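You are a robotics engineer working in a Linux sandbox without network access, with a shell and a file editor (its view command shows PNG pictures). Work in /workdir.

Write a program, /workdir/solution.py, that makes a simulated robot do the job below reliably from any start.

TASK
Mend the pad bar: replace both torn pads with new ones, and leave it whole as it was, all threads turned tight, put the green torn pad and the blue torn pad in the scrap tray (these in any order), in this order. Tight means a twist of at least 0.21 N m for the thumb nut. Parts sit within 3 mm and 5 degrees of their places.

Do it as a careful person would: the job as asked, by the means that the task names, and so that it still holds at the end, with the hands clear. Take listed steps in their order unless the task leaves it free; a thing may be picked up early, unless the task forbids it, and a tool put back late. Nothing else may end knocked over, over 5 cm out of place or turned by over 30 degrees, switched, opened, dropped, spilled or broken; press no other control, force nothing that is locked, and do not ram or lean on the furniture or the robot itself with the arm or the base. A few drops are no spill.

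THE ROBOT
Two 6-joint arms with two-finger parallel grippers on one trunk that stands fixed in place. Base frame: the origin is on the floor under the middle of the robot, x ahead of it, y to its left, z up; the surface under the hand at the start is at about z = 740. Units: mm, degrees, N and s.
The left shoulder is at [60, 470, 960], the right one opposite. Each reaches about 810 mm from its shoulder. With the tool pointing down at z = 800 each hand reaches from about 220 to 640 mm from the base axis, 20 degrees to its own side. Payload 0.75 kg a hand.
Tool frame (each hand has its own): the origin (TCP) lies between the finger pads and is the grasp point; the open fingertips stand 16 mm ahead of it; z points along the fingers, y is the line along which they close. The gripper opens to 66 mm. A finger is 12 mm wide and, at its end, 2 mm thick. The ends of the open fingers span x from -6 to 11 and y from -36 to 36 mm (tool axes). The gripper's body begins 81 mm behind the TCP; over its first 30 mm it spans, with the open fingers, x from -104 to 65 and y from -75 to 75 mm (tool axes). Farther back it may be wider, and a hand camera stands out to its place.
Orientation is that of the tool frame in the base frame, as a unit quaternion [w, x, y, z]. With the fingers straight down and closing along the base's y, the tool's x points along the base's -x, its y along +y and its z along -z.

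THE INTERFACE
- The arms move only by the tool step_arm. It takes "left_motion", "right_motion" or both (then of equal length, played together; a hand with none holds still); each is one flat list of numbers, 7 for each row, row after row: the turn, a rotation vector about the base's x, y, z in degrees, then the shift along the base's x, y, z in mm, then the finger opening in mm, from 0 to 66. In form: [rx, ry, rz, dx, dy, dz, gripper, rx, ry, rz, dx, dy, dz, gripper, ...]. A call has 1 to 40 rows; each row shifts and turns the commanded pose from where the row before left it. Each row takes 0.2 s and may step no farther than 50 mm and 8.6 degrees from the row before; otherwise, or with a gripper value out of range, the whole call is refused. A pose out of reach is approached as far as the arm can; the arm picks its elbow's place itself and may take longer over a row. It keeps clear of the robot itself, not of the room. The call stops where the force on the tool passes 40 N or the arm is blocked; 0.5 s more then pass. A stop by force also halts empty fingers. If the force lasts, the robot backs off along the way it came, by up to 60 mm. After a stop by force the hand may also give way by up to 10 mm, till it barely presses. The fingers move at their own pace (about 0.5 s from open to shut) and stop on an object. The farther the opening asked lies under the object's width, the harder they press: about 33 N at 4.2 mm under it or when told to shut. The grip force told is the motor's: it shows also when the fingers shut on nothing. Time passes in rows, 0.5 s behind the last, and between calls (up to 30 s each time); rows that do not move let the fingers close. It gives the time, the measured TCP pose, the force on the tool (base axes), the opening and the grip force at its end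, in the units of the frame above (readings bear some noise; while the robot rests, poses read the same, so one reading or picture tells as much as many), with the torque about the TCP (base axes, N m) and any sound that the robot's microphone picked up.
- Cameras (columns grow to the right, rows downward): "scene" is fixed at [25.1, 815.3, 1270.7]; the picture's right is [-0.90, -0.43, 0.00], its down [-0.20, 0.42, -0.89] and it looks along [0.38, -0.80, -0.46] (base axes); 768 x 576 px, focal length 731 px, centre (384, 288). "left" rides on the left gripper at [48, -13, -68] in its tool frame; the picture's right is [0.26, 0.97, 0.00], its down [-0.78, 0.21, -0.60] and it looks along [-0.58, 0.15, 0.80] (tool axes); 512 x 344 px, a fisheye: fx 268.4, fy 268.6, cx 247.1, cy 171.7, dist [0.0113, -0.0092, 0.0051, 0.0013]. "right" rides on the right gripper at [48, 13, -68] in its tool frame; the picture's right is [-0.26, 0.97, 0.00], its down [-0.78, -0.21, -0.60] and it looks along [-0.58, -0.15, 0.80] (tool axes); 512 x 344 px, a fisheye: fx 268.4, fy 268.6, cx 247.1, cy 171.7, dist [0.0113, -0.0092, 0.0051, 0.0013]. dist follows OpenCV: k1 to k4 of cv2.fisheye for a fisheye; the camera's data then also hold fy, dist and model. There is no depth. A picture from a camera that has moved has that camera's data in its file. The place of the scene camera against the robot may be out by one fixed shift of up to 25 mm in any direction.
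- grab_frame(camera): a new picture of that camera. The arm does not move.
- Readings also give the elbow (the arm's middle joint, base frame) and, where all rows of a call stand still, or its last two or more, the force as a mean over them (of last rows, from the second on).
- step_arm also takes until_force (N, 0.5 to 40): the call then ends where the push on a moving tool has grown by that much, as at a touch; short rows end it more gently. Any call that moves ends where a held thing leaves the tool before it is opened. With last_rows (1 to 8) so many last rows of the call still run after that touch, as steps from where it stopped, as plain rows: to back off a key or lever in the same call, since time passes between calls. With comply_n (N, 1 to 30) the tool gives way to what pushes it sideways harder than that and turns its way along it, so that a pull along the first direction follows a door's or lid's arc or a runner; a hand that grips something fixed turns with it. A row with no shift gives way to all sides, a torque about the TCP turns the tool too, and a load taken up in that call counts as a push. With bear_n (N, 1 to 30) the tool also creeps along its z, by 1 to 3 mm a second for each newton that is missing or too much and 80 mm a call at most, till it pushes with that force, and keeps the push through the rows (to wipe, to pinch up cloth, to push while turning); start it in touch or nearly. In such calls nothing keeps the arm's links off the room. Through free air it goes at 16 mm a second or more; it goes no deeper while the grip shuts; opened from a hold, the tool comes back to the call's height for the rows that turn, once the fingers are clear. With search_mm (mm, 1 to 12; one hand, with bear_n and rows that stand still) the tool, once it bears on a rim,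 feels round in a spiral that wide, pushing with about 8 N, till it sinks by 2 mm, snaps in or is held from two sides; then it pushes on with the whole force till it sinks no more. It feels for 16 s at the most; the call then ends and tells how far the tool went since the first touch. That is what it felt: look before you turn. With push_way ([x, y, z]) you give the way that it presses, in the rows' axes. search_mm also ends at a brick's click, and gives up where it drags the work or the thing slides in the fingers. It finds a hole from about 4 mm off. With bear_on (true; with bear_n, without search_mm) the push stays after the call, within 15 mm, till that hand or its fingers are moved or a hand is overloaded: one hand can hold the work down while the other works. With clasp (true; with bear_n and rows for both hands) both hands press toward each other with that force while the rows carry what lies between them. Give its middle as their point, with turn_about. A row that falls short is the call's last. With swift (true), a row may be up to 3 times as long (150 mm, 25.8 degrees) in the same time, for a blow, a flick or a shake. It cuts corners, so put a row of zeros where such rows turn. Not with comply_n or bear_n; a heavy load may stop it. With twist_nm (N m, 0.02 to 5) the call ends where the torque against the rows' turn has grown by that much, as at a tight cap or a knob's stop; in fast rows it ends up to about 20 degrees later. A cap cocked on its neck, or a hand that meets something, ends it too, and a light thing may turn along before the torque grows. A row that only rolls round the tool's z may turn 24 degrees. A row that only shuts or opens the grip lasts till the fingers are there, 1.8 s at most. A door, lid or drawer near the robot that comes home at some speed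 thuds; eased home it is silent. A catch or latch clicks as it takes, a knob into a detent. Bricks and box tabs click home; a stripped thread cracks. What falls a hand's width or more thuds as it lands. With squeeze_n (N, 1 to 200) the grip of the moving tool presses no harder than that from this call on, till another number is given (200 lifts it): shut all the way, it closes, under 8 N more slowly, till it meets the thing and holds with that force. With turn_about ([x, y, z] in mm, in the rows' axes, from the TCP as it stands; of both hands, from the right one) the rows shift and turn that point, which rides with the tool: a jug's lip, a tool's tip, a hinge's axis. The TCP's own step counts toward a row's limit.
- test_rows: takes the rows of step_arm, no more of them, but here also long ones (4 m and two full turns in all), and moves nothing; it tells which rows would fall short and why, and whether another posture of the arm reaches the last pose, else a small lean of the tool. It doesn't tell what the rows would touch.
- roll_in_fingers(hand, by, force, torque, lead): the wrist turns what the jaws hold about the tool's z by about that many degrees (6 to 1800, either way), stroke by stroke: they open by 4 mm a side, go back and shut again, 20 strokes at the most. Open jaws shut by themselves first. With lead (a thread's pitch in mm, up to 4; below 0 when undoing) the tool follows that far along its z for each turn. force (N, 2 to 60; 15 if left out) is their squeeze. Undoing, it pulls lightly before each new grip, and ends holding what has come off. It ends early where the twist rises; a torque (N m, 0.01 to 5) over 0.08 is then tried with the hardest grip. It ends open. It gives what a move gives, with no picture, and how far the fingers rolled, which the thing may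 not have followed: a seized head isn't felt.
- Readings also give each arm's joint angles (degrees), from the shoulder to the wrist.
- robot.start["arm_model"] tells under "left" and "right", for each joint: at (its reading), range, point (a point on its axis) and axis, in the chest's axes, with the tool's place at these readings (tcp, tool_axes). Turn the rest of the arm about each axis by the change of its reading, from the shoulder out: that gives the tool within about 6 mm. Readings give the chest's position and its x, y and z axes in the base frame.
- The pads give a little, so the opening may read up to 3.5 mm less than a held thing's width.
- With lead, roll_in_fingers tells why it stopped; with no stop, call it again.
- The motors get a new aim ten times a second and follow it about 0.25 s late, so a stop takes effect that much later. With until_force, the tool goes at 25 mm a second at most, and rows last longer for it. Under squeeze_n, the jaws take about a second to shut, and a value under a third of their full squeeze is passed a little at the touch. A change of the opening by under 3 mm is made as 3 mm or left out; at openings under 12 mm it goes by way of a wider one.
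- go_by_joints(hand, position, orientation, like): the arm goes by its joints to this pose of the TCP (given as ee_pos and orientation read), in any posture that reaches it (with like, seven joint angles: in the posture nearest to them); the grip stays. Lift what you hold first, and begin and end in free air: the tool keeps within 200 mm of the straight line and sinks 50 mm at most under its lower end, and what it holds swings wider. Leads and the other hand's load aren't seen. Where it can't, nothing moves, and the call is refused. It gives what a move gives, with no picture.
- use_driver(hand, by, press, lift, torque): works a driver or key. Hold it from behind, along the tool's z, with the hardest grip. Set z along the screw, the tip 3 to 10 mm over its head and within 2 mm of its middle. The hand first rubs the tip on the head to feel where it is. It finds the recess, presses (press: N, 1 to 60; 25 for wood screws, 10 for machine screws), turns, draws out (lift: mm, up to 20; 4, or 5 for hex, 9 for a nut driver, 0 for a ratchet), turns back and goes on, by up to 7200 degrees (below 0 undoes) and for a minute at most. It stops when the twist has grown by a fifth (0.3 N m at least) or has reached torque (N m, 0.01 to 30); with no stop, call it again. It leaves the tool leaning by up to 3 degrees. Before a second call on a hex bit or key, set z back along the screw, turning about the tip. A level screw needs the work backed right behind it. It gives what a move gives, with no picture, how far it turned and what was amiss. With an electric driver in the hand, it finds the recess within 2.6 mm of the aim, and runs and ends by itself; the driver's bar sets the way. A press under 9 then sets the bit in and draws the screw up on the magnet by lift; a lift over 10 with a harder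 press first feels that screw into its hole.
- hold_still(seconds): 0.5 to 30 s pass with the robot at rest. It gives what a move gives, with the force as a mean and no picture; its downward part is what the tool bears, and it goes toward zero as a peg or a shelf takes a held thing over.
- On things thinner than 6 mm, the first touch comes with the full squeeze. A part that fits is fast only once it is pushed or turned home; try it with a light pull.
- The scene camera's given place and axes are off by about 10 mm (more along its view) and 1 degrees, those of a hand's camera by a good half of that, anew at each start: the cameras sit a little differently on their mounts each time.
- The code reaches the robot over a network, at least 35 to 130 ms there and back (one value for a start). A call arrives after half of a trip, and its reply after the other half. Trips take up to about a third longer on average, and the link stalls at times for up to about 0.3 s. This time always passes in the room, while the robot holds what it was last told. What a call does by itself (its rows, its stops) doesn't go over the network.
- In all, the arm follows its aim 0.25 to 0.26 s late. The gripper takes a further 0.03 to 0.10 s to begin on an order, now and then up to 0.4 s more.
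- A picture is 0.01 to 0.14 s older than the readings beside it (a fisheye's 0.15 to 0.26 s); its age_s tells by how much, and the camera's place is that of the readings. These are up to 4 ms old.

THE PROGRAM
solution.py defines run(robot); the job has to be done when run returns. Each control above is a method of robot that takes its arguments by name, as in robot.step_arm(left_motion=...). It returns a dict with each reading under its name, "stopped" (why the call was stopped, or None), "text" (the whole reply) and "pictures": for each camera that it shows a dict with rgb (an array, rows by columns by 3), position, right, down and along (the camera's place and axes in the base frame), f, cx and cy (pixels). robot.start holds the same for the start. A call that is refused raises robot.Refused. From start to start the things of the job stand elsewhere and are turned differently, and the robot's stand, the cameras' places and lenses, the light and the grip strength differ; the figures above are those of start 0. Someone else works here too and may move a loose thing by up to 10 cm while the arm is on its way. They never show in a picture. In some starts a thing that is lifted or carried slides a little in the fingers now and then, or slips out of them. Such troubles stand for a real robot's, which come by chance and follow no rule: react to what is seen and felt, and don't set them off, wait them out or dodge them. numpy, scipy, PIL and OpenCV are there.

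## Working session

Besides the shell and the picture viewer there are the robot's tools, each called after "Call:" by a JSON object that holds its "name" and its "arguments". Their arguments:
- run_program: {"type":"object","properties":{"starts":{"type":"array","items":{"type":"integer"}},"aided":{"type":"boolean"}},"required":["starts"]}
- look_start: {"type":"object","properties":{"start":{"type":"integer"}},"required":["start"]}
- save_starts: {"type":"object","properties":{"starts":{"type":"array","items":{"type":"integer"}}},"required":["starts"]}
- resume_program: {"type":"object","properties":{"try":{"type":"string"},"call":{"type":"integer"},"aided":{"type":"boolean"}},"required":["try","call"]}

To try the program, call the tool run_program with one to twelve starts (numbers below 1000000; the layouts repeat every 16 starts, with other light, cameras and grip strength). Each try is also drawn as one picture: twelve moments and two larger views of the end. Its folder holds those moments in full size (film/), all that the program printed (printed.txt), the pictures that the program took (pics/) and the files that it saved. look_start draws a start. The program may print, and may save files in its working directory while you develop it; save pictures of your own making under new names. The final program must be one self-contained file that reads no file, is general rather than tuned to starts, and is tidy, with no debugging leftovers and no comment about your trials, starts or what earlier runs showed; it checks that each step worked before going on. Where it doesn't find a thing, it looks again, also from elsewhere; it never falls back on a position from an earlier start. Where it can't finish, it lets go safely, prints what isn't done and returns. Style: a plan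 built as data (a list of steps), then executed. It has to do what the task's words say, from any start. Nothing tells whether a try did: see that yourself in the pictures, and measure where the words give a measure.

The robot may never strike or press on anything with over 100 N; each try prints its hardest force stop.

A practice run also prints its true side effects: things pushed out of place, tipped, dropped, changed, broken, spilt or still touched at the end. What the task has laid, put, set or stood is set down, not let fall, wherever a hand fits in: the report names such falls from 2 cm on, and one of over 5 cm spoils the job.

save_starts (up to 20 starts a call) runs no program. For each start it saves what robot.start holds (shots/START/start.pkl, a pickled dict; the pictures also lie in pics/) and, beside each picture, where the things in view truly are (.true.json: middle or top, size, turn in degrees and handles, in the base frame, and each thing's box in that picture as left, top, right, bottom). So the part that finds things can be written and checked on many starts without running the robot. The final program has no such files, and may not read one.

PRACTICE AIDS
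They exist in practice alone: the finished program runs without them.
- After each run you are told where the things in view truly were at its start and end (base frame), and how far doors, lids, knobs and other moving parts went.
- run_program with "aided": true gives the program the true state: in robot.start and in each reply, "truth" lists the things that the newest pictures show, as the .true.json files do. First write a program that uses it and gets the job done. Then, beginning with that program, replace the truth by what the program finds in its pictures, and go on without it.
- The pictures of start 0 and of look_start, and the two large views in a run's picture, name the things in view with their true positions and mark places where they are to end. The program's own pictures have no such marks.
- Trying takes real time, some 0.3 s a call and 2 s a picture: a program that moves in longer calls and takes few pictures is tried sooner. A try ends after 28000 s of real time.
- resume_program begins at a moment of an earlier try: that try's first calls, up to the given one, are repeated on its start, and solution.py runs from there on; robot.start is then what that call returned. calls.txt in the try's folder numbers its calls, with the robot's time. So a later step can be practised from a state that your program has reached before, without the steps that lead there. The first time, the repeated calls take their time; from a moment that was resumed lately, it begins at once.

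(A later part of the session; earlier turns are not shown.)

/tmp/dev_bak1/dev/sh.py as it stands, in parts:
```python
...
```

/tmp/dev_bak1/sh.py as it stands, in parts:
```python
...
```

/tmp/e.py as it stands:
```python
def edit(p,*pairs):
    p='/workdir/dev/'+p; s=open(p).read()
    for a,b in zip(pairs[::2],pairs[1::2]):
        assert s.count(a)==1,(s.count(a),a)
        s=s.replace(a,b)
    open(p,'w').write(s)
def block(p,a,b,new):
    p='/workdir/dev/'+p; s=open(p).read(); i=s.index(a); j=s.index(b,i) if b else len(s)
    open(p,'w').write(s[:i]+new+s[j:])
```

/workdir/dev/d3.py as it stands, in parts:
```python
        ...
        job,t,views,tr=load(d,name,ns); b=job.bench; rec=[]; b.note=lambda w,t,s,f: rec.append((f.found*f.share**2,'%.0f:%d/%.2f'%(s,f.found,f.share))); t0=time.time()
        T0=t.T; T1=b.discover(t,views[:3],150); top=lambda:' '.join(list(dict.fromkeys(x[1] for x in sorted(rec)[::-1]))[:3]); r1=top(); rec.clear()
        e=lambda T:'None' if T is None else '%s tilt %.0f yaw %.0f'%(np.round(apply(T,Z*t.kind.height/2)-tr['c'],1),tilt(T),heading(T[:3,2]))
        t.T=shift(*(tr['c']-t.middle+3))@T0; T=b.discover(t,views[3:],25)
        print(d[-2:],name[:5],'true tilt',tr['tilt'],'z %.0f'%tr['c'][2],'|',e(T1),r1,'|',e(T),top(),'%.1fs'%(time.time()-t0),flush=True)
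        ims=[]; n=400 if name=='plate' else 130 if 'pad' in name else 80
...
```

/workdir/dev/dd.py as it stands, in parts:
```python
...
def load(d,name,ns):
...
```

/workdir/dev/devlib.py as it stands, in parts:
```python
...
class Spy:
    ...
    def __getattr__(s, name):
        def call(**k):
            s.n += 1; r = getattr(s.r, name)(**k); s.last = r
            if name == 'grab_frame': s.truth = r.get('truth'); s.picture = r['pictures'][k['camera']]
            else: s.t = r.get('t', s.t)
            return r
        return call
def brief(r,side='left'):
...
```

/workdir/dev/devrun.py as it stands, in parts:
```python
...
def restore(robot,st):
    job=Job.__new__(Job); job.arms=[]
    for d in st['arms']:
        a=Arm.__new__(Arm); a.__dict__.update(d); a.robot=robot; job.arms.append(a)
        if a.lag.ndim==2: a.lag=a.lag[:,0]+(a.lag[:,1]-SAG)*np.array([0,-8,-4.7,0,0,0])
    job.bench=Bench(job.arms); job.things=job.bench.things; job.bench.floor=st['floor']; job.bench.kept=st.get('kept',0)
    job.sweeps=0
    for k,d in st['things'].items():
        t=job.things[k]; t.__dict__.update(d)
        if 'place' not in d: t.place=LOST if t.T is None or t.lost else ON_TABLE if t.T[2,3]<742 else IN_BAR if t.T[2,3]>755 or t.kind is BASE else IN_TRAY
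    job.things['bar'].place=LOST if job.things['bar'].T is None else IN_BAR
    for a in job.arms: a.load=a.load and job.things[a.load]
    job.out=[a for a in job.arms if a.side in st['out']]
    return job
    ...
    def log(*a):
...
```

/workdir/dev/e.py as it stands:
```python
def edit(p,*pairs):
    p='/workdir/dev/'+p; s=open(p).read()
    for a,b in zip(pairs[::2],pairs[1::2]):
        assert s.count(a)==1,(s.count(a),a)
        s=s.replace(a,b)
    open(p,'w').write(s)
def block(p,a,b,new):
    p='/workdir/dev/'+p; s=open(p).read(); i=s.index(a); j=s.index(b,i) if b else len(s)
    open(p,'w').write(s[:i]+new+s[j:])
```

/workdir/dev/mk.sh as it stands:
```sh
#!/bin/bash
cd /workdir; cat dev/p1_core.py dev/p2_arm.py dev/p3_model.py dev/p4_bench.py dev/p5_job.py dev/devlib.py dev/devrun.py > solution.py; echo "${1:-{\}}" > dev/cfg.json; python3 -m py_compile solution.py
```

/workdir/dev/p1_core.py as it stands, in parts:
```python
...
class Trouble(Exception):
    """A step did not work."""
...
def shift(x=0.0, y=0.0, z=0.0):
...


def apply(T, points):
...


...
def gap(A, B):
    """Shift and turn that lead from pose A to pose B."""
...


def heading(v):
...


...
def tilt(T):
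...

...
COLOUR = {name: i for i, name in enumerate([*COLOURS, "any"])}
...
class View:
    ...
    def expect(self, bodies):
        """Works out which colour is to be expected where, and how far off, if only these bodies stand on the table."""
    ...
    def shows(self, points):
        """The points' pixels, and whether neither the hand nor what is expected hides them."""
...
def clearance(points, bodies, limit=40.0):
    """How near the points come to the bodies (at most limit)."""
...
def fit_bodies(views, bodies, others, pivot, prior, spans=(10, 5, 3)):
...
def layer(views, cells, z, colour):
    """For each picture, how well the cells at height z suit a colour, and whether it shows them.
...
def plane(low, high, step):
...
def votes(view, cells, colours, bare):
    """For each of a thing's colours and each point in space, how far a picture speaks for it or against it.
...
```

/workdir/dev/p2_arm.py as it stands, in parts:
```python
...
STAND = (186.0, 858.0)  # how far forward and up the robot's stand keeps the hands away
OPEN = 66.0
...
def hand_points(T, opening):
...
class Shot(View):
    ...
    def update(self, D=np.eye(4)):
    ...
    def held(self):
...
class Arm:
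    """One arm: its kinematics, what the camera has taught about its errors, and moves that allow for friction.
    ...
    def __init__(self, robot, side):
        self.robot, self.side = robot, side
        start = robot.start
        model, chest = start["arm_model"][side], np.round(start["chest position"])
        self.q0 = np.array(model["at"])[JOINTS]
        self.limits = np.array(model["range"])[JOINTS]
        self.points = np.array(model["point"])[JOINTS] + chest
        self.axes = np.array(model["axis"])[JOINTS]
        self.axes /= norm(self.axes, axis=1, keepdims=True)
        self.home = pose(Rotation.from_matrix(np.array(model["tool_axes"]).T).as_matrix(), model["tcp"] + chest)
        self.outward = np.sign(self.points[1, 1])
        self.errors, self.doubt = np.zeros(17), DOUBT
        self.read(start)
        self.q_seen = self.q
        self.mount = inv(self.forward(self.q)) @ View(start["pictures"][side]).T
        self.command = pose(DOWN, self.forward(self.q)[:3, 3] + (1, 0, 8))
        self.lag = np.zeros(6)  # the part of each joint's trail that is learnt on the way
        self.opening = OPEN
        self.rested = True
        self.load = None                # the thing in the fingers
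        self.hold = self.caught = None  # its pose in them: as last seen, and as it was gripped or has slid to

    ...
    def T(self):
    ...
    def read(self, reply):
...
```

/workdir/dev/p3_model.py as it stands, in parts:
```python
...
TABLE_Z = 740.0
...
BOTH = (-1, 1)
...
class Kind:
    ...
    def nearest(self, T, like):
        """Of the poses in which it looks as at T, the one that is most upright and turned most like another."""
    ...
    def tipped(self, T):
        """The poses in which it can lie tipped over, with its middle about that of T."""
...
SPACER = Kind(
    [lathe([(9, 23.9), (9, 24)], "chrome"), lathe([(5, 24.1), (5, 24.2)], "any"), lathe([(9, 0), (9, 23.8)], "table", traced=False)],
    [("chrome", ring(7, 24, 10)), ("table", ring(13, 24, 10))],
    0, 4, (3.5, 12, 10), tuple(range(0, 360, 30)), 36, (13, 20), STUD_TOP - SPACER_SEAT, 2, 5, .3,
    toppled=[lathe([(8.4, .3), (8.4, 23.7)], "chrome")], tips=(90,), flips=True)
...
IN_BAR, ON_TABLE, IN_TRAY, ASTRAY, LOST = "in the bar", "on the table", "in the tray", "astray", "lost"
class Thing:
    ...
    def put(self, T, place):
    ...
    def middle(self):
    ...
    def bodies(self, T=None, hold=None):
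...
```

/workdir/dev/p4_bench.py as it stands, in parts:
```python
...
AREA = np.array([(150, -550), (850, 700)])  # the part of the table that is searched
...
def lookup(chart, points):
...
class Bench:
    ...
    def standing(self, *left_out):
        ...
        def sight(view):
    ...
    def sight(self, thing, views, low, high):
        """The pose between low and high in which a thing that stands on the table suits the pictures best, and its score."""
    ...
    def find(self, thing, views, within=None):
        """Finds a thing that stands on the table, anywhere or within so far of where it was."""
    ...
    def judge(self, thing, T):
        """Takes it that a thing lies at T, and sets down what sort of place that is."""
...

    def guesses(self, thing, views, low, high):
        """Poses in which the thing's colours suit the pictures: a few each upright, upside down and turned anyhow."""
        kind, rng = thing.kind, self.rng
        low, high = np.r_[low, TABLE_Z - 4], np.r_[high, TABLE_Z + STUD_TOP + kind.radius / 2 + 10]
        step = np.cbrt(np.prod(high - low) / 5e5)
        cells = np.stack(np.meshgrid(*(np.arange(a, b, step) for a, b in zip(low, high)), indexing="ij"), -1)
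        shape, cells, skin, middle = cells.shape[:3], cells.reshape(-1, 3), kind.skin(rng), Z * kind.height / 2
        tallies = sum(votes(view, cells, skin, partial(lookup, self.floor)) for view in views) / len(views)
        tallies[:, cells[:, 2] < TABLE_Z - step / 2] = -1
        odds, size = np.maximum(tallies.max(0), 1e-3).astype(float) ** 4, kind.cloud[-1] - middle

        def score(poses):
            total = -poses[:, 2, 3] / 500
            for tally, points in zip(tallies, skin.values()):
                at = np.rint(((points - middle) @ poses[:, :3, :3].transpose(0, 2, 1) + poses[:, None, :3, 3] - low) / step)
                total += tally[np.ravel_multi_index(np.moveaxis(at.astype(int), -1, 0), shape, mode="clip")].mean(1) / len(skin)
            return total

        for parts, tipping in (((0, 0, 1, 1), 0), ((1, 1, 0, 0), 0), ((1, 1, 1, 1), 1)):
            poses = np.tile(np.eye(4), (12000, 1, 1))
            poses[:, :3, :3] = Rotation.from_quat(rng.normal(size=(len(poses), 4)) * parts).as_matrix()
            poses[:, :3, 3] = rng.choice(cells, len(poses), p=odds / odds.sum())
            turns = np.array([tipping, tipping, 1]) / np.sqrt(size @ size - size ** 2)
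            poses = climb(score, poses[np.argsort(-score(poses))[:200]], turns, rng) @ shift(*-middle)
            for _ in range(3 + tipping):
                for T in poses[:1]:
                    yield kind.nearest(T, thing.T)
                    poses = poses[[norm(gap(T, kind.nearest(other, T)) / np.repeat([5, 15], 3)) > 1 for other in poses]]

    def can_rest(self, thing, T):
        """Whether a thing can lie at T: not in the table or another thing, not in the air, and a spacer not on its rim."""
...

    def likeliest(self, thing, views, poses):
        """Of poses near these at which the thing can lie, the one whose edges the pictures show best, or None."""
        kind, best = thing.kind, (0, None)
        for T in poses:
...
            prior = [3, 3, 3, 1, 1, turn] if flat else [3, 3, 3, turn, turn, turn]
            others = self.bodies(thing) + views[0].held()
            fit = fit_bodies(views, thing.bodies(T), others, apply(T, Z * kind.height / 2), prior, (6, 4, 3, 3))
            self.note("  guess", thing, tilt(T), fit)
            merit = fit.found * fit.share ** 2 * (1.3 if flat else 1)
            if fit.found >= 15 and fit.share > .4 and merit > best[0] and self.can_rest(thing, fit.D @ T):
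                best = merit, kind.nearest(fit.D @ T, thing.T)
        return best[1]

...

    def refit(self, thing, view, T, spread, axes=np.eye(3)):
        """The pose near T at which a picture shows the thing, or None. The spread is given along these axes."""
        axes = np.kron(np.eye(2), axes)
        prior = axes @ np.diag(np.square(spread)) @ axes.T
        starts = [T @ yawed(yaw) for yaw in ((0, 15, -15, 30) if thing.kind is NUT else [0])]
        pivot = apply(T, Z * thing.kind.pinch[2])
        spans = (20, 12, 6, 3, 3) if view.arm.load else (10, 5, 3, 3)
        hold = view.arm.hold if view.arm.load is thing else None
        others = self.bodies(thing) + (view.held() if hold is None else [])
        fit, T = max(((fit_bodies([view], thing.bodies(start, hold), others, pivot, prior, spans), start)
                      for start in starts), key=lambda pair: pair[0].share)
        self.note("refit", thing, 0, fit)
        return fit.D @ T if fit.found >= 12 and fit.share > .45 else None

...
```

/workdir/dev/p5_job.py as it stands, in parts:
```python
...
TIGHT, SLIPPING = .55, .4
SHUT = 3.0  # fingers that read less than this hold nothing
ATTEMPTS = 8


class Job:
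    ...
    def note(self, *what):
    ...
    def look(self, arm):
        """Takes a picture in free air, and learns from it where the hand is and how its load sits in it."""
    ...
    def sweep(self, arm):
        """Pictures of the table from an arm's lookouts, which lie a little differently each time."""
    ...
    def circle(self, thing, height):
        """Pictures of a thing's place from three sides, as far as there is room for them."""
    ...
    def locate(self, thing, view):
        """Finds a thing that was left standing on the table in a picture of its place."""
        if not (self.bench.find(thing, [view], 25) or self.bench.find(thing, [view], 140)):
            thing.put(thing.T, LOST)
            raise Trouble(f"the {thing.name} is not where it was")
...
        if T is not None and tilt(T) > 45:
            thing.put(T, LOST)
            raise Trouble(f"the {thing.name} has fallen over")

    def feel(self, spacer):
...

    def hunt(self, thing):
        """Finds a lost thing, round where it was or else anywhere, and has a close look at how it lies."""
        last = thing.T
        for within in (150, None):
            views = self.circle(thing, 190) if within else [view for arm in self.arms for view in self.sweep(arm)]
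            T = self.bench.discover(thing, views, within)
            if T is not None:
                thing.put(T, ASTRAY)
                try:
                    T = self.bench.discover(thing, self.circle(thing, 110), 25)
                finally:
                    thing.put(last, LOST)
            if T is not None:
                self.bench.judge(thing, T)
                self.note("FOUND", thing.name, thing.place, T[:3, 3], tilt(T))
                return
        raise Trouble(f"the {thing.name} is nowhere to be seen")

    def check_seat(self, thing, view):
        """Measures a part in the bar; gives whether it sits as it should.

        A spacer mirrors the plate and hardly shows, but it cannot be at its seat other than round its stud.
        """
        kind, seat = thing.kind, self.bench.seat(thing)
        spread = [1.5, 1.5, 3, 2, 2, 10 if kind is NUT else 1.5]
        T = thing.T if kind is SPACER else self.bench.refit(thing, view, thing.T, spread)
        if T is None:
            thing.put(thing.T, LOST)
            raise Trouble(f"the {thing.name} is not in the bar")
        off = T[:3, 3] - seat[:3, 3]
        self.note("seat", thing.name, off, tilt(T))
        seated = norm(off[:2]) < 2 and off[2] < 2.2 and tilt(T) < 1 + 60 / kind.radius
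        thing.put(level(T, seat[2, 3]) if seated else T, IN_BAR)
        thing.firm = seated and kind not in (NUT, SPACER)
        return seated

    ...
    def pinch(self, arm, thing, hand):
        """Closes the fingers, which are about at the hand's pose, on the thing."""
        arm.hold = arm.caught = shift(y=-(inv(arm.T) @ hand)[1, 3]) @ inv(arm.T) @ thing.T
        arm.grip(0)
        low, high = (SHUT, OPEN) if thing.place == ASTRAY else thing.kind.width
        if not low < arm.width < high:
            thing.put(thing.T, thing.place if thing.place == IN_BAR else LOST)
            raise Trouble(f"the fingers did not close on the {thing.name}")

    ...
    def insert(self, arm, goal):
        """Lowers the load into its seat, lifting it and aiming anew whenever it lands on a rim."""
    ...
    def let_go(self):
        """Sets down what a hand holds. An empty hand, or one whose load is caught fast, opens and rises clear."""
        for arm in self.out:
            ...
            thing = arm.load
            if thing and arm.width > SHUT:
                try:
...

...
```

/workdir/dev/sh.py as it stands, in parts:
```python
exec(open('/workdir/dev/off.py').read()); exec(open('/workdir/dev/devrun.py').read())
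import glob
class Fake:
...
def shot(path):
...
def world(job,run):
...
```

View /workdir/runs/054_start61/film.png

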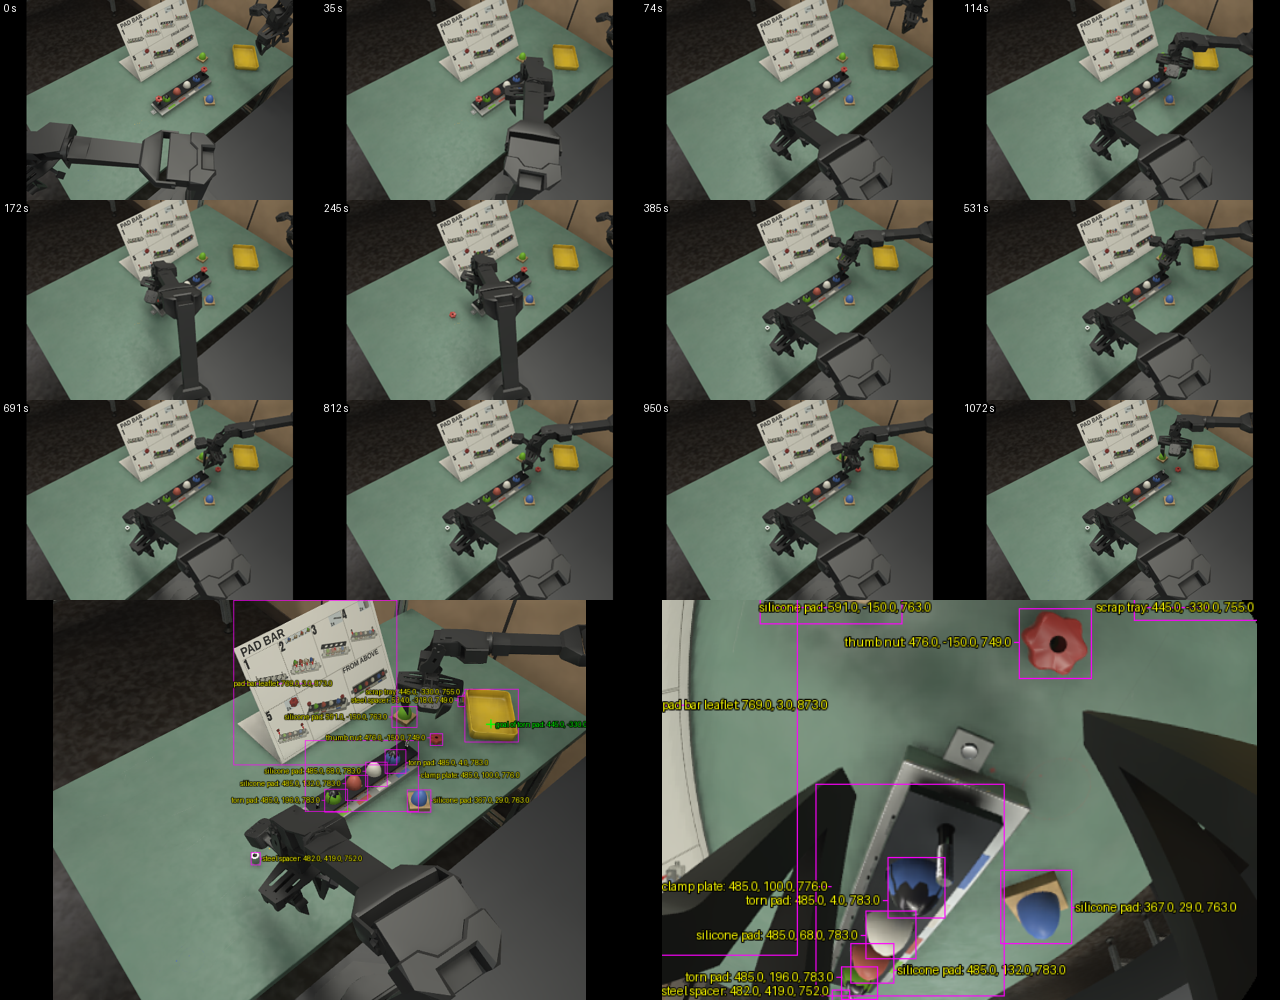

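```bash
cd /workdir; grep FOUND runs/054_start61/log.txt | cut -c1-120; python3 dev/top.py /tmp/g1.png 054_start39:260 054_start39:270 >/dev/null; python3 dev/sp.py 054_start61:250:300:right:'(534,-318,749)' | tail -1; python3 - <<'E'
import cv2,numpy as np
a=cv2.imread('/tmp/g.png')[-200:]; b=cv2.imread('/tmp/g1.png')[:,:1400]; cv2.imwrite('/tmp/g.png',np.vstack([a,b]))
E
cat > /tmp/a.py <<'E'
exec(open('/workdir/dev/sh.py').read()); Arm.note=lambda *a:None
job,a,v,tr=shot('/workdir/runs/054_start39/shot0270.pkl'); b=job.bench; t=job.things['plate']; print((inv(b.bar.T)@t.T)[:3,3],heading(t.T[:3,0]))
job,a,v,tr=shot('/workdir/runs/054_start39/shot0260.pkl'); b=job.bench; print(a.q,a.p,a.hold[:3,3],180-tilt(a.T))
h=t.T@inv(a.hold); pts=hand_points(h,66); print({o.name:round(clearance(pts,o.bodies()),1) for o in b.standing()},pts[:,2].min())
W=world(job,'/workdir/runs/054_start39'); print(W[:3,3])
E
python3 /tmp/a.py
```

```text
 378   666 FOUND right spacer astray [496.36 -77.06 760.6 ] 89.92
 411   731 FOUND right spacer astray [497.76 -77.62 758.  ] 89.95
 444   797 FOUND right spacer astray [499.13 -79.52 755.7 ] 89.94
 477   862 FOUND right spacer astray [490.85 -76.68 760.67] 89.91
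 511   931 FOUND right spacer astray [496.27 -77.73 757.41] 90.02
 544  1000 FOUND right spacer astray [496.93 -77.73 757.52] 90.04
 580  1072 FOUND right spacer astray [489.65 -78.84 755.79] 89.86
[-100.28  186.4     0.  ] -0.12084419074760432
[ 40.92  12.38 133.29 -17.49  44.   -36.7 ] [285.18 329.12 799.81] [ 2.39  0.04 16.05] 14.311646155516797
{'bar': np.float64(6.8), 'tray': 40.0, 'leaflet': 40.0, 'left spacer': 40.0, 'left nut': 40.0, 'right spacer': 40.0, 'right nut': 40.0, 'torn green pad': np.float64(26.7), 'new green pad': 40.0, 'red pad': 40.0, 'white pad': 40.0, 'torn blue pad': 40.0, 'new blue pad': 40.0} 739.1562966788516
[0.43 0.79 0.  ]Traceback (most recent call last):
  File "/workdir/dev/sp.py", line 17, in <module>
    ims+=[ims[0]*0]*(-len(ims)%7); cv2.imwrite('/tmp/g.png',np.vstack([np.hstack(ims[i:i+7]) for i in range(0,len(ims),7)]))
          ~~~^^^
IndexError: list index out of range
Traceback (most recent call last):
  File "<stdin>", line 2, in <module>
ValueError: all the input array dimensions except for the concatenation axis must match exactly, but along dimension 1, the array at index 0 has size 1440 and the array at index 1 has size 1400
```

View /tmp/g.png

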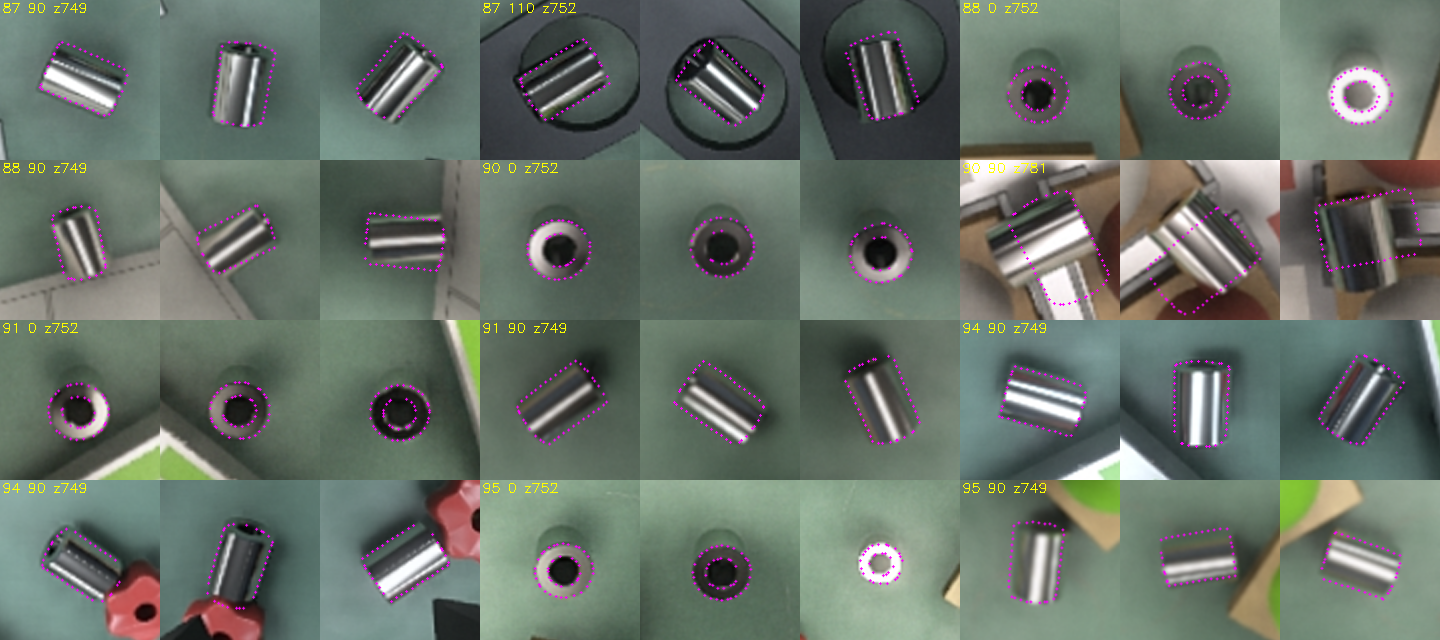

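```bash
cd /workdir; cat > dev/fq.py <<'E'
import sys,glob
for d in sorted(x for g in sys.argv[1].split() for x in glob.glob('/workdir/runs/'+g)):
    L=[l.split() for l in open(d+'/log.txt')]
    for i,w in enumerate(L):
        if len(w)>2 and w[2]=='FOUND':
            g=[(int(x[-7 if x[-6]!='[' else -9] ) if False else 0) for x in []]
            gs=[]
            for x in L[:i]:
                if x[0]==w[0] and x[2]=='guess':
                    k=[j for j,y in enumerate(x) if y.startswith('[')][0]; gs.append((int(x[k-2])*float(x[k-1])**2,x[k-3],x[k-2],x[k-1]))
            print(d[-11:],' '.join(w[:1]+w[3:]),'|','%.0f %s %s %s'%max(gs))
E
python3 dev/fq.py '054* 053*' | cut -c1-140
```

```text
053_start32 234 left spacer on the table [393.41 517.1 739.78] 0.05 | 14 0.00 50 0.53
053_start32 511 left spacer astray [399.6 528.97 750.18] 87.98 | 30 83.99 62 0.69
053_start34 432 plate on the table [562.43 442.35 740.99] 0.48 | 813 0.00 901 0.95
053_start36 172 left spacer astray [425.52 213.23 745.85] 0.11 | 6 0.00 31 0.43
053_start36 197 left spacer astray [444.54 215.02 755.64] 89.94 | 13 80.22 36 0.60
053_start36 219 left spacer astray [444.06 215.47 755.82] 76.95 | 5 76.76 27 0.43
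053_start36 241 left spacer on the table [431.15 213.69 740.07] 0.06 | 6 81.35 29 0.47
053_start36 356 plate in the bar [434.47 48.23 771.74] 0.16 | 615 2.50 776 0.89
053_start36 544 left spacer on the table [430.07 212.82 738.95] 0.06 | 9 0.00 35 0.51
053_start36 595 left spacer on the table [432.88 214.02 743.13] 0.04 | 6 31.23 31 0.44
053_start36 624 left spacer astray [438.68 214.2 757.87] 93.41 | 8 85.81 33 0.50
053_start37 257 right spacer astray [ 441.78 -203.72 748.18] 72.02 | 23 73.00 55 0.65
053_start37 297 right spacer on the table [ 458.34 -373.82 739.61] 0.09 | 78 0.00 86 0.95
053_start38 292 right spacer astray [514.77 280.61 764.03] 0.04 | 7 0.00 39 0.41
053_start38 314 right spacer astray [528.16 162.94 789.66] 0.05 | 6 0.00 35 0.42
053_start39 176 left spacer on the table [419.83 409.69 741.18] 0.14 | 66 0.00 81 0.90
053_start39 267 right spacer astray [472.85 205.55 739.21] 23.20 | 12 24.51 43 0.52
053_start39 500 left spacer on the table [421.63 411.34 741.02] 0.10 | 61 0.00 79 0.88
053_start39 855 right spacer astray [560.08 106.96 800.28] 86.04 | 5 88.09 20 0.48
053_start39 877 right spacer astray [538.52 126.74 806.93] 80.16 | 20 79.95 46 0.66
053_start39 899 right spacer astray [538.45 171.55 803.65] 94.58 | 10 87.80 26 0.63
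054_start38 173 left spacer on the table [482.73 477.52 737.64] 0.07 | 81 0.00 90 0.95
054_start49 173 left spacer on the table [375.72 229.77 738.6 ] 0.08 | 33 0.05 61 0.73
054_start50 399 new green pad on the table [310.61 83.49 740.27] 0.24 | 305 0.00 305 1.00
054_start50 525 right spacer on the table [ 528.52 -250.34 741.93] 0.04 | 77 0.00 87 0.94
054_start61 378 right spacer astray [496.36 -77.06 760.6 ] 89.92 | 9 90.00 25 0.60
054_start61 411 right spacer astray [497.76 -77.62 758. ] 89.95 | 12 89.99 41 0.53
054_start61 444 right spacer astray [499.13 -79.52 755.7 ] 89.94 | 12 89.93 42 0.54
054_start61 477 right spacer astray [490.85 -76.68 760.67] 89.91 | 10 90.00 39 0.51
054_start61 511 right spacer astray [496.27 -77.73 757.41] 90.02 | 9 90.00 37 0.50
054_start61 544 right spacer astray [496.93 -77.73 757.52] 90.04 | 11 90.00 39 0.54
054_start61 580 right spacer astray [489.65 -78.84 755.79] 89.86 | 9 90.00 30 0.55
```

```bash
cd /workdir; python3 - <<'E'
exec(open('/workdir/dev/e.py').read())
block('p4_bench.py','    def likeliest(self','    def refit(self','''    def rank(self, thing, views, poses):
        """Poses near these at which the thing can lie, one for each place, with how well the pictures show them; the best first."""
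        kind, finds, others = thing.kind, [], self.bodies(thing) + views[0].held()
        for T in poses:
            turn, flat = 3 + 150 / kind.radius, np.isclose(tilt(T), (0, 180, *kind.tips), atol=.1).any()
            prior = [3, 3, 3, 1, 1, turn] if flat else [3, 3, 3, turn, turn, turn]
            fit = fit_bodies(views, thing.bodies(T), others, apply(T, Z * kind.height / 2), prior, (6, 4, 3, 3))
            self.note("  guess", thing, tilt(T), fit)
            if fit.found >= 15 and fit.share > .4 and self.can_rest(thing, fit.D @ T):
                finds.append((fit.found * fit.share ** 2 * (1.3 if flat else 1), kind.nearest(fit.D @ T, thing.T)))
        finds.sort(key=lambda find: -find[0])
        return [(merit, T) for i, (merit, T) in enumerate(finds) if all(norm(gap(T, U)[:3]) > 35 for _, U in finds[:i])]

    def discover(self, thing, views, within=None):
        """The ranked poses of a thing that may lie anyhow and on anything, from pictures taken from several sides."""
        if len(views) < 2:
            return []
        kind, views = thing.kind, [view.update().expect(self.bodies(thing)) for view in views]
        low, high = AREA if within is None else thing.middle[:2] + np.c_[list(BOTH)] * (within + kind.radius)
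        poses = [thing.T, self.sight(thing, views, low, high)[0], *(self.guesses(thing, views, low, high) if kind.grips else ())]
        return self.rank(thing, views, poses + [lie for T in poses[:4] for lie in kind.tipped(T)])

''')
block('p5_job.py','    def hunt(self','    def check_seat(self','''    def leads(self, thing):
        """Where a lost thing may be: first round where it was, then anywhere."""
        yield from self.bench.discover(thing, self.circle(thing, 190), 150)[:2]
        yield from self.bench.discover(thing, [view for arm in self.arms for view in self.sweep(arm)])[:3]

    def hunt(self, thing):
        """Has a close look at each place where a lost thing may be, till one leaves no doubt."""
        last, best = thing.T, (0, None)
        for _, lead in self.leads(thing):
            thing.put(lead, ASTRAY)
            try:
                best = max([best, *self.bench.discover(thing, self.circle(thing, 110), 25)], key=lambda find: find[0])
            finally:
                thing.put(last, LOST)
            if best[0] > SURE:
                break
        if best[1] is None:
            raise Trouble(f"the {thing.name} is nowhere to be seen")
        self.bench.judge(thing, best[1])
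        self.note("FOUND", thing.name, thing.place, best[1][:3, 3], tilt(best[1]), best[0])

''')
edit('p5_job.py','''        T = self.bench.likeliest(thing, [view], [thing.T, *thing.kind.tipped(thing.T)]) if thing.kind is SPACER else None
        if T is not None and tilt(T) > 45:
            thing.put(T, LOST)
            raise Trouble(f"the {thing.name} has fallen over")
''','''        for _, T in self.bench.rank(thing, [view], [thing.T, *SPACER.tipped(thing.T)]) if thing.kind is SPACER else ():
            if tilt(T) > 45:
                thing.put(T, LOST)
                raise Trouble(f"the {thing.name} has fallen over")
''','''SHUT = 3.0  # fingers that read less than this hold nothing
''','''SHUT = 3.0  # fingers that read less than this hold nothing
SURE = 27   # the merit of a find that is no chance likeness
''','''        low, high = (SHUT, OPEN) if thing.place == ASTRAY else thing.kind.width
''','''        arm.pinched = arm.width
        low, high = (SHUT, OPEN) if thing.place == ASTRAY else thing.kind.width
''','''            if thing and arm.width > SHUT:''','''            if thing and arm.width > .6 * arm.pinched:''')
edit('p2_arm.py','''        self.hold = self.caught = None ''','''        self.pinched = 0.0              # their opening when they took it
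        self.hold = self.caught = None ''')
edit('devrun.py',"a.robot=robot; job.arms.append(a)","a.robot=robot; a.__dict__.setdefault('pinched',5); job.arms.append(a)")
edit('devlib.py',"            else: s.t = r.get('t', s.t)","            else:\n                s.t = r.get('t', s.t)\n                if r.get('stopped') and 'force' in r['stopped']: print('  (call',s.n,r['stopped'][:90],')')")
E
sed -i 's/T1=b.discover(t,views\[:3\],150)/T1=(b.discover(t,views[:3],150)+[(0,None)])[0][1]/; s/T=b.discover(t,views\[3:\],25)/m,T=(b.discover(t,views[3:],25)+[(0,None)])[0]/; s/e(T),top()/e(T),"merit %.0f"%m,top()/' dev/d3.py
cat > dev/ws.py <<'E'
# wide search offline: run:from:to:name:truth
exec(open('/workdir/dev/sh.py').read()); Arm.note=lambda *a:None
def views_of(run,a0,a1):
    fs=[f for f in sorted(glob.glob(f'/workdir/runs/{run}/shot*.pkl')) if a0<=int(f[-8:-4])<=a1]; R=[pickle.load(open(f,'rb')) for f in fs]
    fake=Fake(); job=restore(fake,R[-1]['state']); views=[]
    for r in R:
        a=[a for a in job.arms if a.side==r['side']][0]; st=[x for x in r['state']['arms'] if x['side']==a.side][0]; fake.pic=r['pic']; a.q=st['q']; a.width=st['width']; a.rested=True; views.append(a.look())
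    return job,views,[int(f[-8:-4]) for f in fs]
if __name__=='__main__':
  for arg in sys.argv[1:]:
    run,a0,a1,name,c=arg.split(':'); job,views,ns=views_of(run,int(a0),int(a1)); t=job.things[name]; b=job.bench; c=np.array(eval(c)); print(ns)
    g=b.guesses; b.guesses=lambda *a:(print('   guess',apply(T,Z*12).round(),round(tilt(T))) or T for T in g(*a))
    t0=time.time(); print('sight',b.sight(t,views,*AREA)[0][:3,3])
    for m,T in b.discover(t,views): print('%.0f'%m,apply(T,Z*12).round(),round(tilt(T)),'off',norm(apply(T,Z*12)-c).round())
    print(time.time()-t0,[(bool(v.shows(c[None]*1.)[1][0]),round(norm(c-v.T[:3,3]))) for v in views])
E
grep -E "guess|SLIP|FOUND|TROUBLE" runs/054_start61/log.txt | awk '{print $1,$3}' | uniq -c | head -12; grep -E "guess" runs/053_start39/log.txt | awk '{print $1,$3}' | uniq -c | tail -9
```

```text
      7 159 guess
      1 354 SLIP
      1 356 TROUBLE
     36 369 guess
     36 378 guess
      1 378 FOUND
      1 378 TROUBLE
     36 402 guess
     36 411 guess
      1 411 FOUND
      1 411 TROUBLE
     36 435 guess
      9 491 guess
      9 500 guess
      9 806 guess
     11 844 guess
     11 855 guess
     11 868 guess
     11 877 guess
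     11 890 guess
     11 899 guess
```

```bash
cd /workdir; grep -E "SLIP" runs/054_start61/log.txt; python3 dev/ws.py '053_start39:807:844:right spacer:(422,489,749)' '054_start61:9:110:right spacer:(534,-318,749)' 2>&1 | cut -c1-330
```

```text
 354   619 SLIP right spacer [  18.02 -169.1   107.22]
[809, 812, 815, 818, 821, 824, 829, 832, 835, 838, 841, 844]
sight [505.5  74.  740. ]
   guess [167. -30. 749.] 0
   guess [168. -20. 749.] 0
   guess [171.  13. 749.] 0
   guess [166. -30. 749.] 0
   guess [166. -30. 749.] 0
   guess [166. -30. 749.] 0
   guess [167. -27. 745.] 86
   guess [166. -31. 746.] 85
   guess [167. -31. 746.] 83
   guess [167. -31. 746.] 83
58 [418. 486. 750.] 90 off 5.0
13 [504.  76. 748.] 90 off 421.0
11.189443111419678 [(True, 346), (True, 387), (True, 415), (True, 486), (True, 610), (False, 544), (False, 925), (False, 909), (False, 807), (False, 831), (False, 718), (False, 678)]
[9, 12, 15, 18, 21, 24, 27, 30, 33, 36, 39, 42, 49, 52, 55, 58, 61, 64, 67, 70, 73, 76, 79, 82, 87]
sight [ 675. -139.  740.]
   guess [483. -90. 749.] 0
   guess [489. -90. 750.] 0
   guess [508. 256. 749.] 0
   guess [484. -90. 749.] 0
   guess [484. -90. 749.] 0
   guess [484. -90. 749.] 0
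   guess [488. -90. 747.] 89
   guess [507. 260. 746.] 87
   guess [487. -88. 746.] 89
   guess [487. -89. 748.] 59
17 [484. -86. 750.] 90 off 237.0
13 [ 676. -140.  751.] 90 off 228.0
10 [489. -55. 790.] 90 off 270.0
21.304843187332153 [(False, 703), (False, 703), (False, 703), (False, 825), (False, 807), (False, 697), (True, 724), (True, 618), (True, 570), (False, 536), (False, 517), (True, 473), (True, 353), (True, 353), (True, 353), (False, 384), (True, 410), (True, 350), (False, 445), (True, 507), (True, 406), (False, 386), (False, 352),
```

```bash
cd /workdir; for r in 053_start32 052_start134; do grep -E "guess .*spacer|TROUBLE|FOUND" runs/$r/log.txt | awk '{print $1,$3,($3=="guess")?"":$4" "$5" "$6" "$7" "$8" "$9}' | uniq | head -14 | tr '\n' ';'; echo; done; cat > /tmp/a.py <<'E'
exec(open('/workdir/dev/ws.py').read().split("if __name__")[0])
job,views,ns=views_of('053_start39',807,844); t=job.things['right spacer']; b=job.bench
views=[v.update().expect(b.bodies(t)) for v in views]
cells=plane(*AREA,2.5); ims=[]
for col in('chrome','table'):
    like,shown=layer(views,cells,752,col); m=(like*shown).sum(0)/(shown.sum(0)+.1); ims.append(m[::-1,::-1])
P=np.concatenate([cells,np.full_like(cells[...,:1],752)],-1).reshape(-1,3)
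tl=sum(votes(v,P,[COLOUR['chrome']],partial(lookup,b.floor)) for v in views)[0].reshape(cells.shape[:2])/12; ims.append(np.clip(tl*2+.3,0,1)[::-1,::-1]); ims.append(lookup(b.floor,cells)[::-1,::-1])
cv2.imwrite('/tmp/g.png',cv2.resize((np.vstack([np.hstack(ims[:2]),np.hstack(ims[2:])])*255).astype(np.uint8),None,fx=1.3,fy=1.3))
E
python3 /tmp/a.py
```

```text
150 TROUBLE the left arm stopped: the held;163 guess ;201 guess ;212 guess ;212 TROUBLE the left spacer is nowhere to;225 guess ;234 guess ;234 FOUND left spacer on the table [393.41;489 TROUBLE the fingers did not close on;502 guess ;511 guess ;511 FOUND left spacer astray [399.6 528.97 750.18];
228 TROUBLE the right arm stopped: the held;243 guess ;252 guess ;252 FOUND right spacer astray [453.72 2.95 749.37];284 guess ;322 guess ;322 TROUBLE the right spacer is nowhere to;337 guess ;346 guess ;346 FOUND right spacer on the table [273.66;364 TROUBLE the left arm stopped: the held;386 FOUND plate on the table [436.14 373.51;535 TROUBLE no hand can move the plate;
```

View /tmp/g.png

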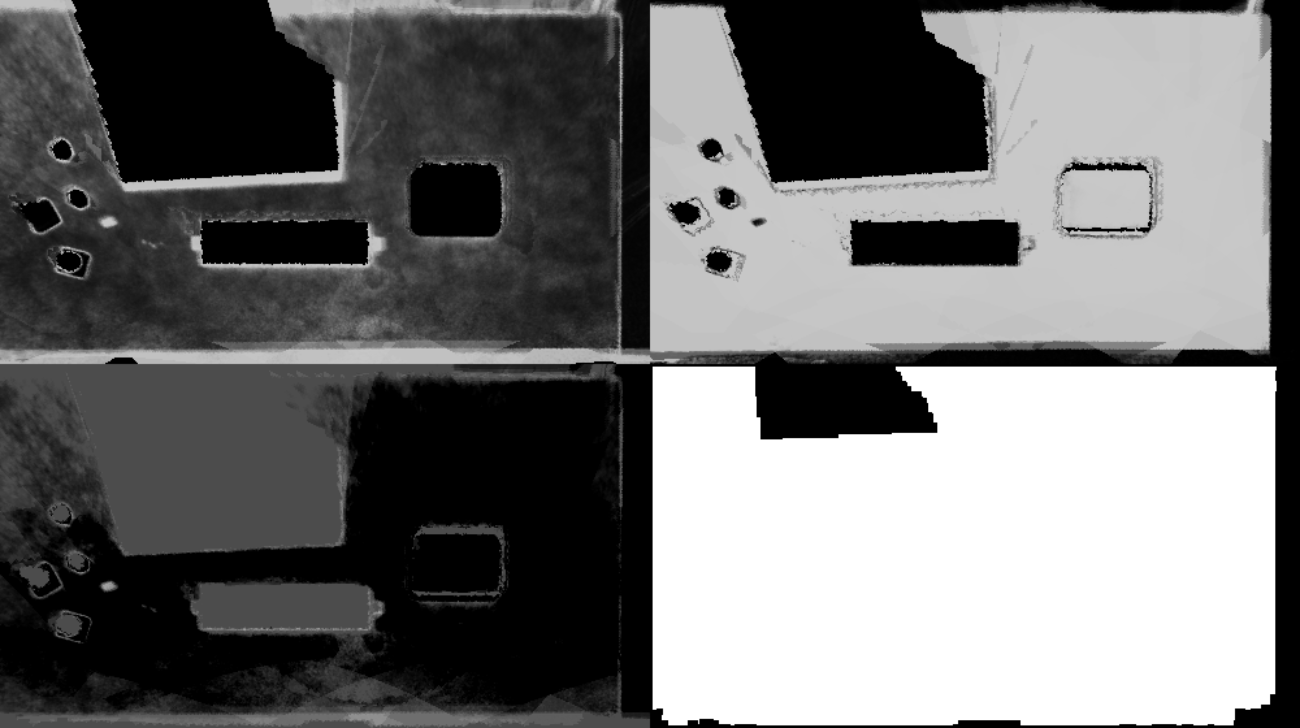

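```bash
cd /workdir; python3 - <<'E'
exec(open('/workdir/dev/e.py').read())
edit('p4_bench.py','''    def guesses(self, thing, views, low, high):''','''    def blots(self, thing, views, low, high):
        """Upright poses at the three spots of the table that speak most for the thing's colours."""
        cells, skin = plane(low, high, 3), thing.kind.skin(self.rng)
        points = np.insert(cells, 2, TABLE_Z + thing.kind.height / 2, axis=2).reshape(-1, 3)
        tally = sum(votes(view, points, skin, partial(lookup, self.floor)).max(0) for view in views)
        tally = cv2.GaussianBlur(np.maximum(tally, 0).reshape(cells.shape[:2]), (0, 0), thing.kind.grain).ravel()
        for _ in range(3):
            spot = points[tally.argmax()]
            tally[norm(points - spot, axis=1) < 40] = -1
            yield shift(*spot[:2], TABLE_Z)

    def guesses(self, thing, views, low, high):''',
'''        poses = [thing.T, self.sight(thing, views, low, high)[0], *(self.guesses(thing, views, low, high) if kind.grips else ())]
        return self.rank(thing, views, poses + [lie for T in poses[:4] for lie in kind.tipped(T)])
''','''        poses = [thing.T, self.sight(thing, views, low, high)[0]]
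        if kind.grips:
            poses += [*self.blots(thing, views, low, high), *self.guesses(thing, views, low, high)]
        return self.rank(thing, views, poses + [lie for T in poses[:6] for lie in kind.tipped(T)])
''')
edit('ws.py',"    g=b.guesses; b.guesses=","    t.T=shift(400,0,900); g=b.blots; b.blots=")
E
python3 - <<'E'
import pickle,glob
for r,ns in(('053_start32',(170,212)),('052_start134',(285,322))):
    s=set()
    for f in sorted(glob.glob(f'/workdir/runs/{r}/shot*.pkl')):
        if ns[0]<=int(f[-8:-4])<=ns[1]:
            s|={tuple(x['centre']) for x in pickle.load(open(f,'rb'))['truth'] if x['name']=='steel spacer'}
    print(r,s)
E
python3 dev/ws.py '053_start39:807:844:right spacer:(422,489,749)' '053_start32:164:201:left spacer:(396,522,749)' '052_start134:285:322:right spacer:(273,0,752)' 2>&1 | cut -c1-200
```

```text
053_start32 {(398.0, 518.0, 749.0), (435.0, 58.0, 792.0)}
052_start134 {(274.0, 398.0, 752.0), (525.0, 561.0, 752.0)}
[809, 812, 815, 818, 821, 824, 829, 832, 835, 838, 841, 844]
sight [505.5  74.  740. ]
   guess [165. -28. 752.] 0
   guess [420. 491. 752.] 0
   guess [171.  14. 752.] 0
50 [419. 488. 749.] 90 off 4.0
13 [504.  76. 748.] 90 off 421.0
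14.63382625579834 [(True, 346), (True, 387), (True, 415), (True, 486), (True, 610), (False, 544), (False, 925), (False, 909), (False, 807), (False, 831), (False, 718), (False, 678)]
[166, 169, 172, 175, 178, 181, 186, 189, 192, 195, 198, 201]
sight [561. 407. 740.]
   guess [399. 524. 752.] 0
   guess [678.  41. 752.] 0
   guess [438.  35. 752.] 0
46 [398. 518. 748.] 90 off 5.0
7 [560. 407. 749.] 90 off 201.0
12.913172721862793 [(True, 346), (True, 385), (True, 425), (False, 489), (False, 618), (False, 560), (False, 956), (False, 937), (False, 831), (False, 849), (False, 727), (False, 692)]
[287, 290, 293, 296, 299, 302, 307, 310, 313, 316, 319, 322]
sight [495. 167. 740.]
   guess [168. -19. 752.] 0
   guess [171. -64. 752.] 0
   guess [171.  32. 752.] 0
21 [495. 169. 749.] 90 off 279.0
12.879985332489014 [(False, 476), (False, 462), (False, 381), (False, 400), (False, 365), (True, 315), (False, 483), (False, 467), (False, 385), (False, 404), (True, 360), (True, 318)]
```

```bash
cd /workdir; python3 - <<'E'
exec(open('/workdir/dev/e.py').read())
edit('p4_bench.py','''        poses = [thing.T, self.sight(thing, views, low, high)[0]]
''','''        low = np.array([min(max(low[0], STAND[0]), high[0] - 20), low[1]])
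        poses = [thing.T, self.sight(thing, views, low, high)[0]]
''')
E
python3 dev/ws.py '053_start39:807:844:right spacer:(422,489,749)' '052_start134:285:322:right spacer:(274,398,752)' 2>&1 | cut -c1-250;  for k in spacer; do python3 dev/d3.py $k | sed -E 's/ [0-9]+:[0-9]+\/[0-9.]+//g' ; done
```

```text
[809, 812, 815, 818, 821, 824, 829, 832, 835, 838, 841, 844]
sight [505.5  74.  740. ]
   guess [420. 491. 752.] 0
   guess [369. -28. 752.] 0
   guess [339.  92. 752.] 0
50 [419. 488. 749.] 90 off 4.0
15 [373. -27. 745.] 90 off 518.0
13 [504.  76. 748.] 90 off 421.0
11.973371744155884 [(True, 346), (True, 387), (True, 415), (True, 486), (True, 610), (False, 544), (False, 925), (False, 909), (False, 807), (False, 831), (False, 718), (False, 678)]
[287, 290, 293, 296, 299, 302, 307, 310, 313, 316, 319, 322]
sight [495. 167. 740.]
   guess [ 786. -445.  752.] 0
   guess [ 777. -367.  752.] 0
   guess [783. 593. 752.] 0
21 [495. 169. 749.] 90 off 318.0
9 [ 794. -451.  746.] 90 off 996.0
13.796067237854004 [(False, 305), (True, 325), (False, 347), (True, 380), (True, 493), (False, 451), (False, 831), (False, 808), (False, 706), (False, 711), (False, 587), (True, 568)]
87 left  true tilt 90 z 749 | [1.9 0.6 2.5] tilt 90 yaw 60 | [-0.5  1.2  0.3] tilt 90 yaw 61 merit 69 6.7s
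87 right true tilt 110 z 752 | [-0.  -0.7 -3.1] tilt 90 yaw 78 | [ 1.   1.1 -1.3] tilt 90 yaw -88 merit 32 8.1s
88 left  true tilt 0 z 752 | [-0.1 -0.6  0.2] tilt 0 yaw -7 | [ 0.6 -0.7  1.4] tilt 0 yaw -115 merit 79 7.5s
88 right true tilt 90 z 749 | [-0.7  0.1 -1.1] tilt 90 yaw 2 | [ 1.8  0.1 -3.8] tilt 90 yaw -169 merit 31 7.3s
90 left  true tilt 0 z 752 | [-0.6 -0.5  0.6] tilt 0 yaw -69 | [-0.3 -0.9  0.2] tilt 0 yaw -105 merit 108 7.9s
90 right true tilt 90 z 781 | [-0.9  6.5  1.3] tilt 90 yaw -89 | [2.6 3.9 4.1] tilt 90 yaw 1 merit 16 6.1s
91 left  true tilt 0 z 752 | [-0.6 -0.5  0.3] tilt 0 yaw -150 | [-0.1 -0.3 -0.5] tilt 0 yaw -13 merit 104 7.8s
91 right true tilt 90 z 749 | [128.8 -48.1  -1.1] tilt 0 yaw 11 | [ 0.1 -1.   1.7] tilt 86 yaw 2 merit 38 6.1s
94 left  true tilt 90 z 749 | [-0.2 -0.6 -0.4] tilt 90 yaw -150 | [0.3 0.4 0.7] tilt 90 yaw 43 merit 71 10.1s
94 right true tilt 90 z 749 | [1.5 0.6 0.6] tilt 90 yaw -81 | [-0.3  0.4  3.4] tilt 90 yaw -78 merit 46 10.1s
95 left  true tilt 0 z 752 | [-0.8  0.9 -0. ] tilt 0 yaw -134 | [-0.4  0.8 -0.5] tilt 0 yaw -115 merit 113 8.2s
95 right true tilt 90 z 749 | [-0.9  0.  -1.6] tilt 90 yaw 36 | [ 1.1 -1.  -0.3] tilt 89 yaw 41 merit 44 7.8s
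```

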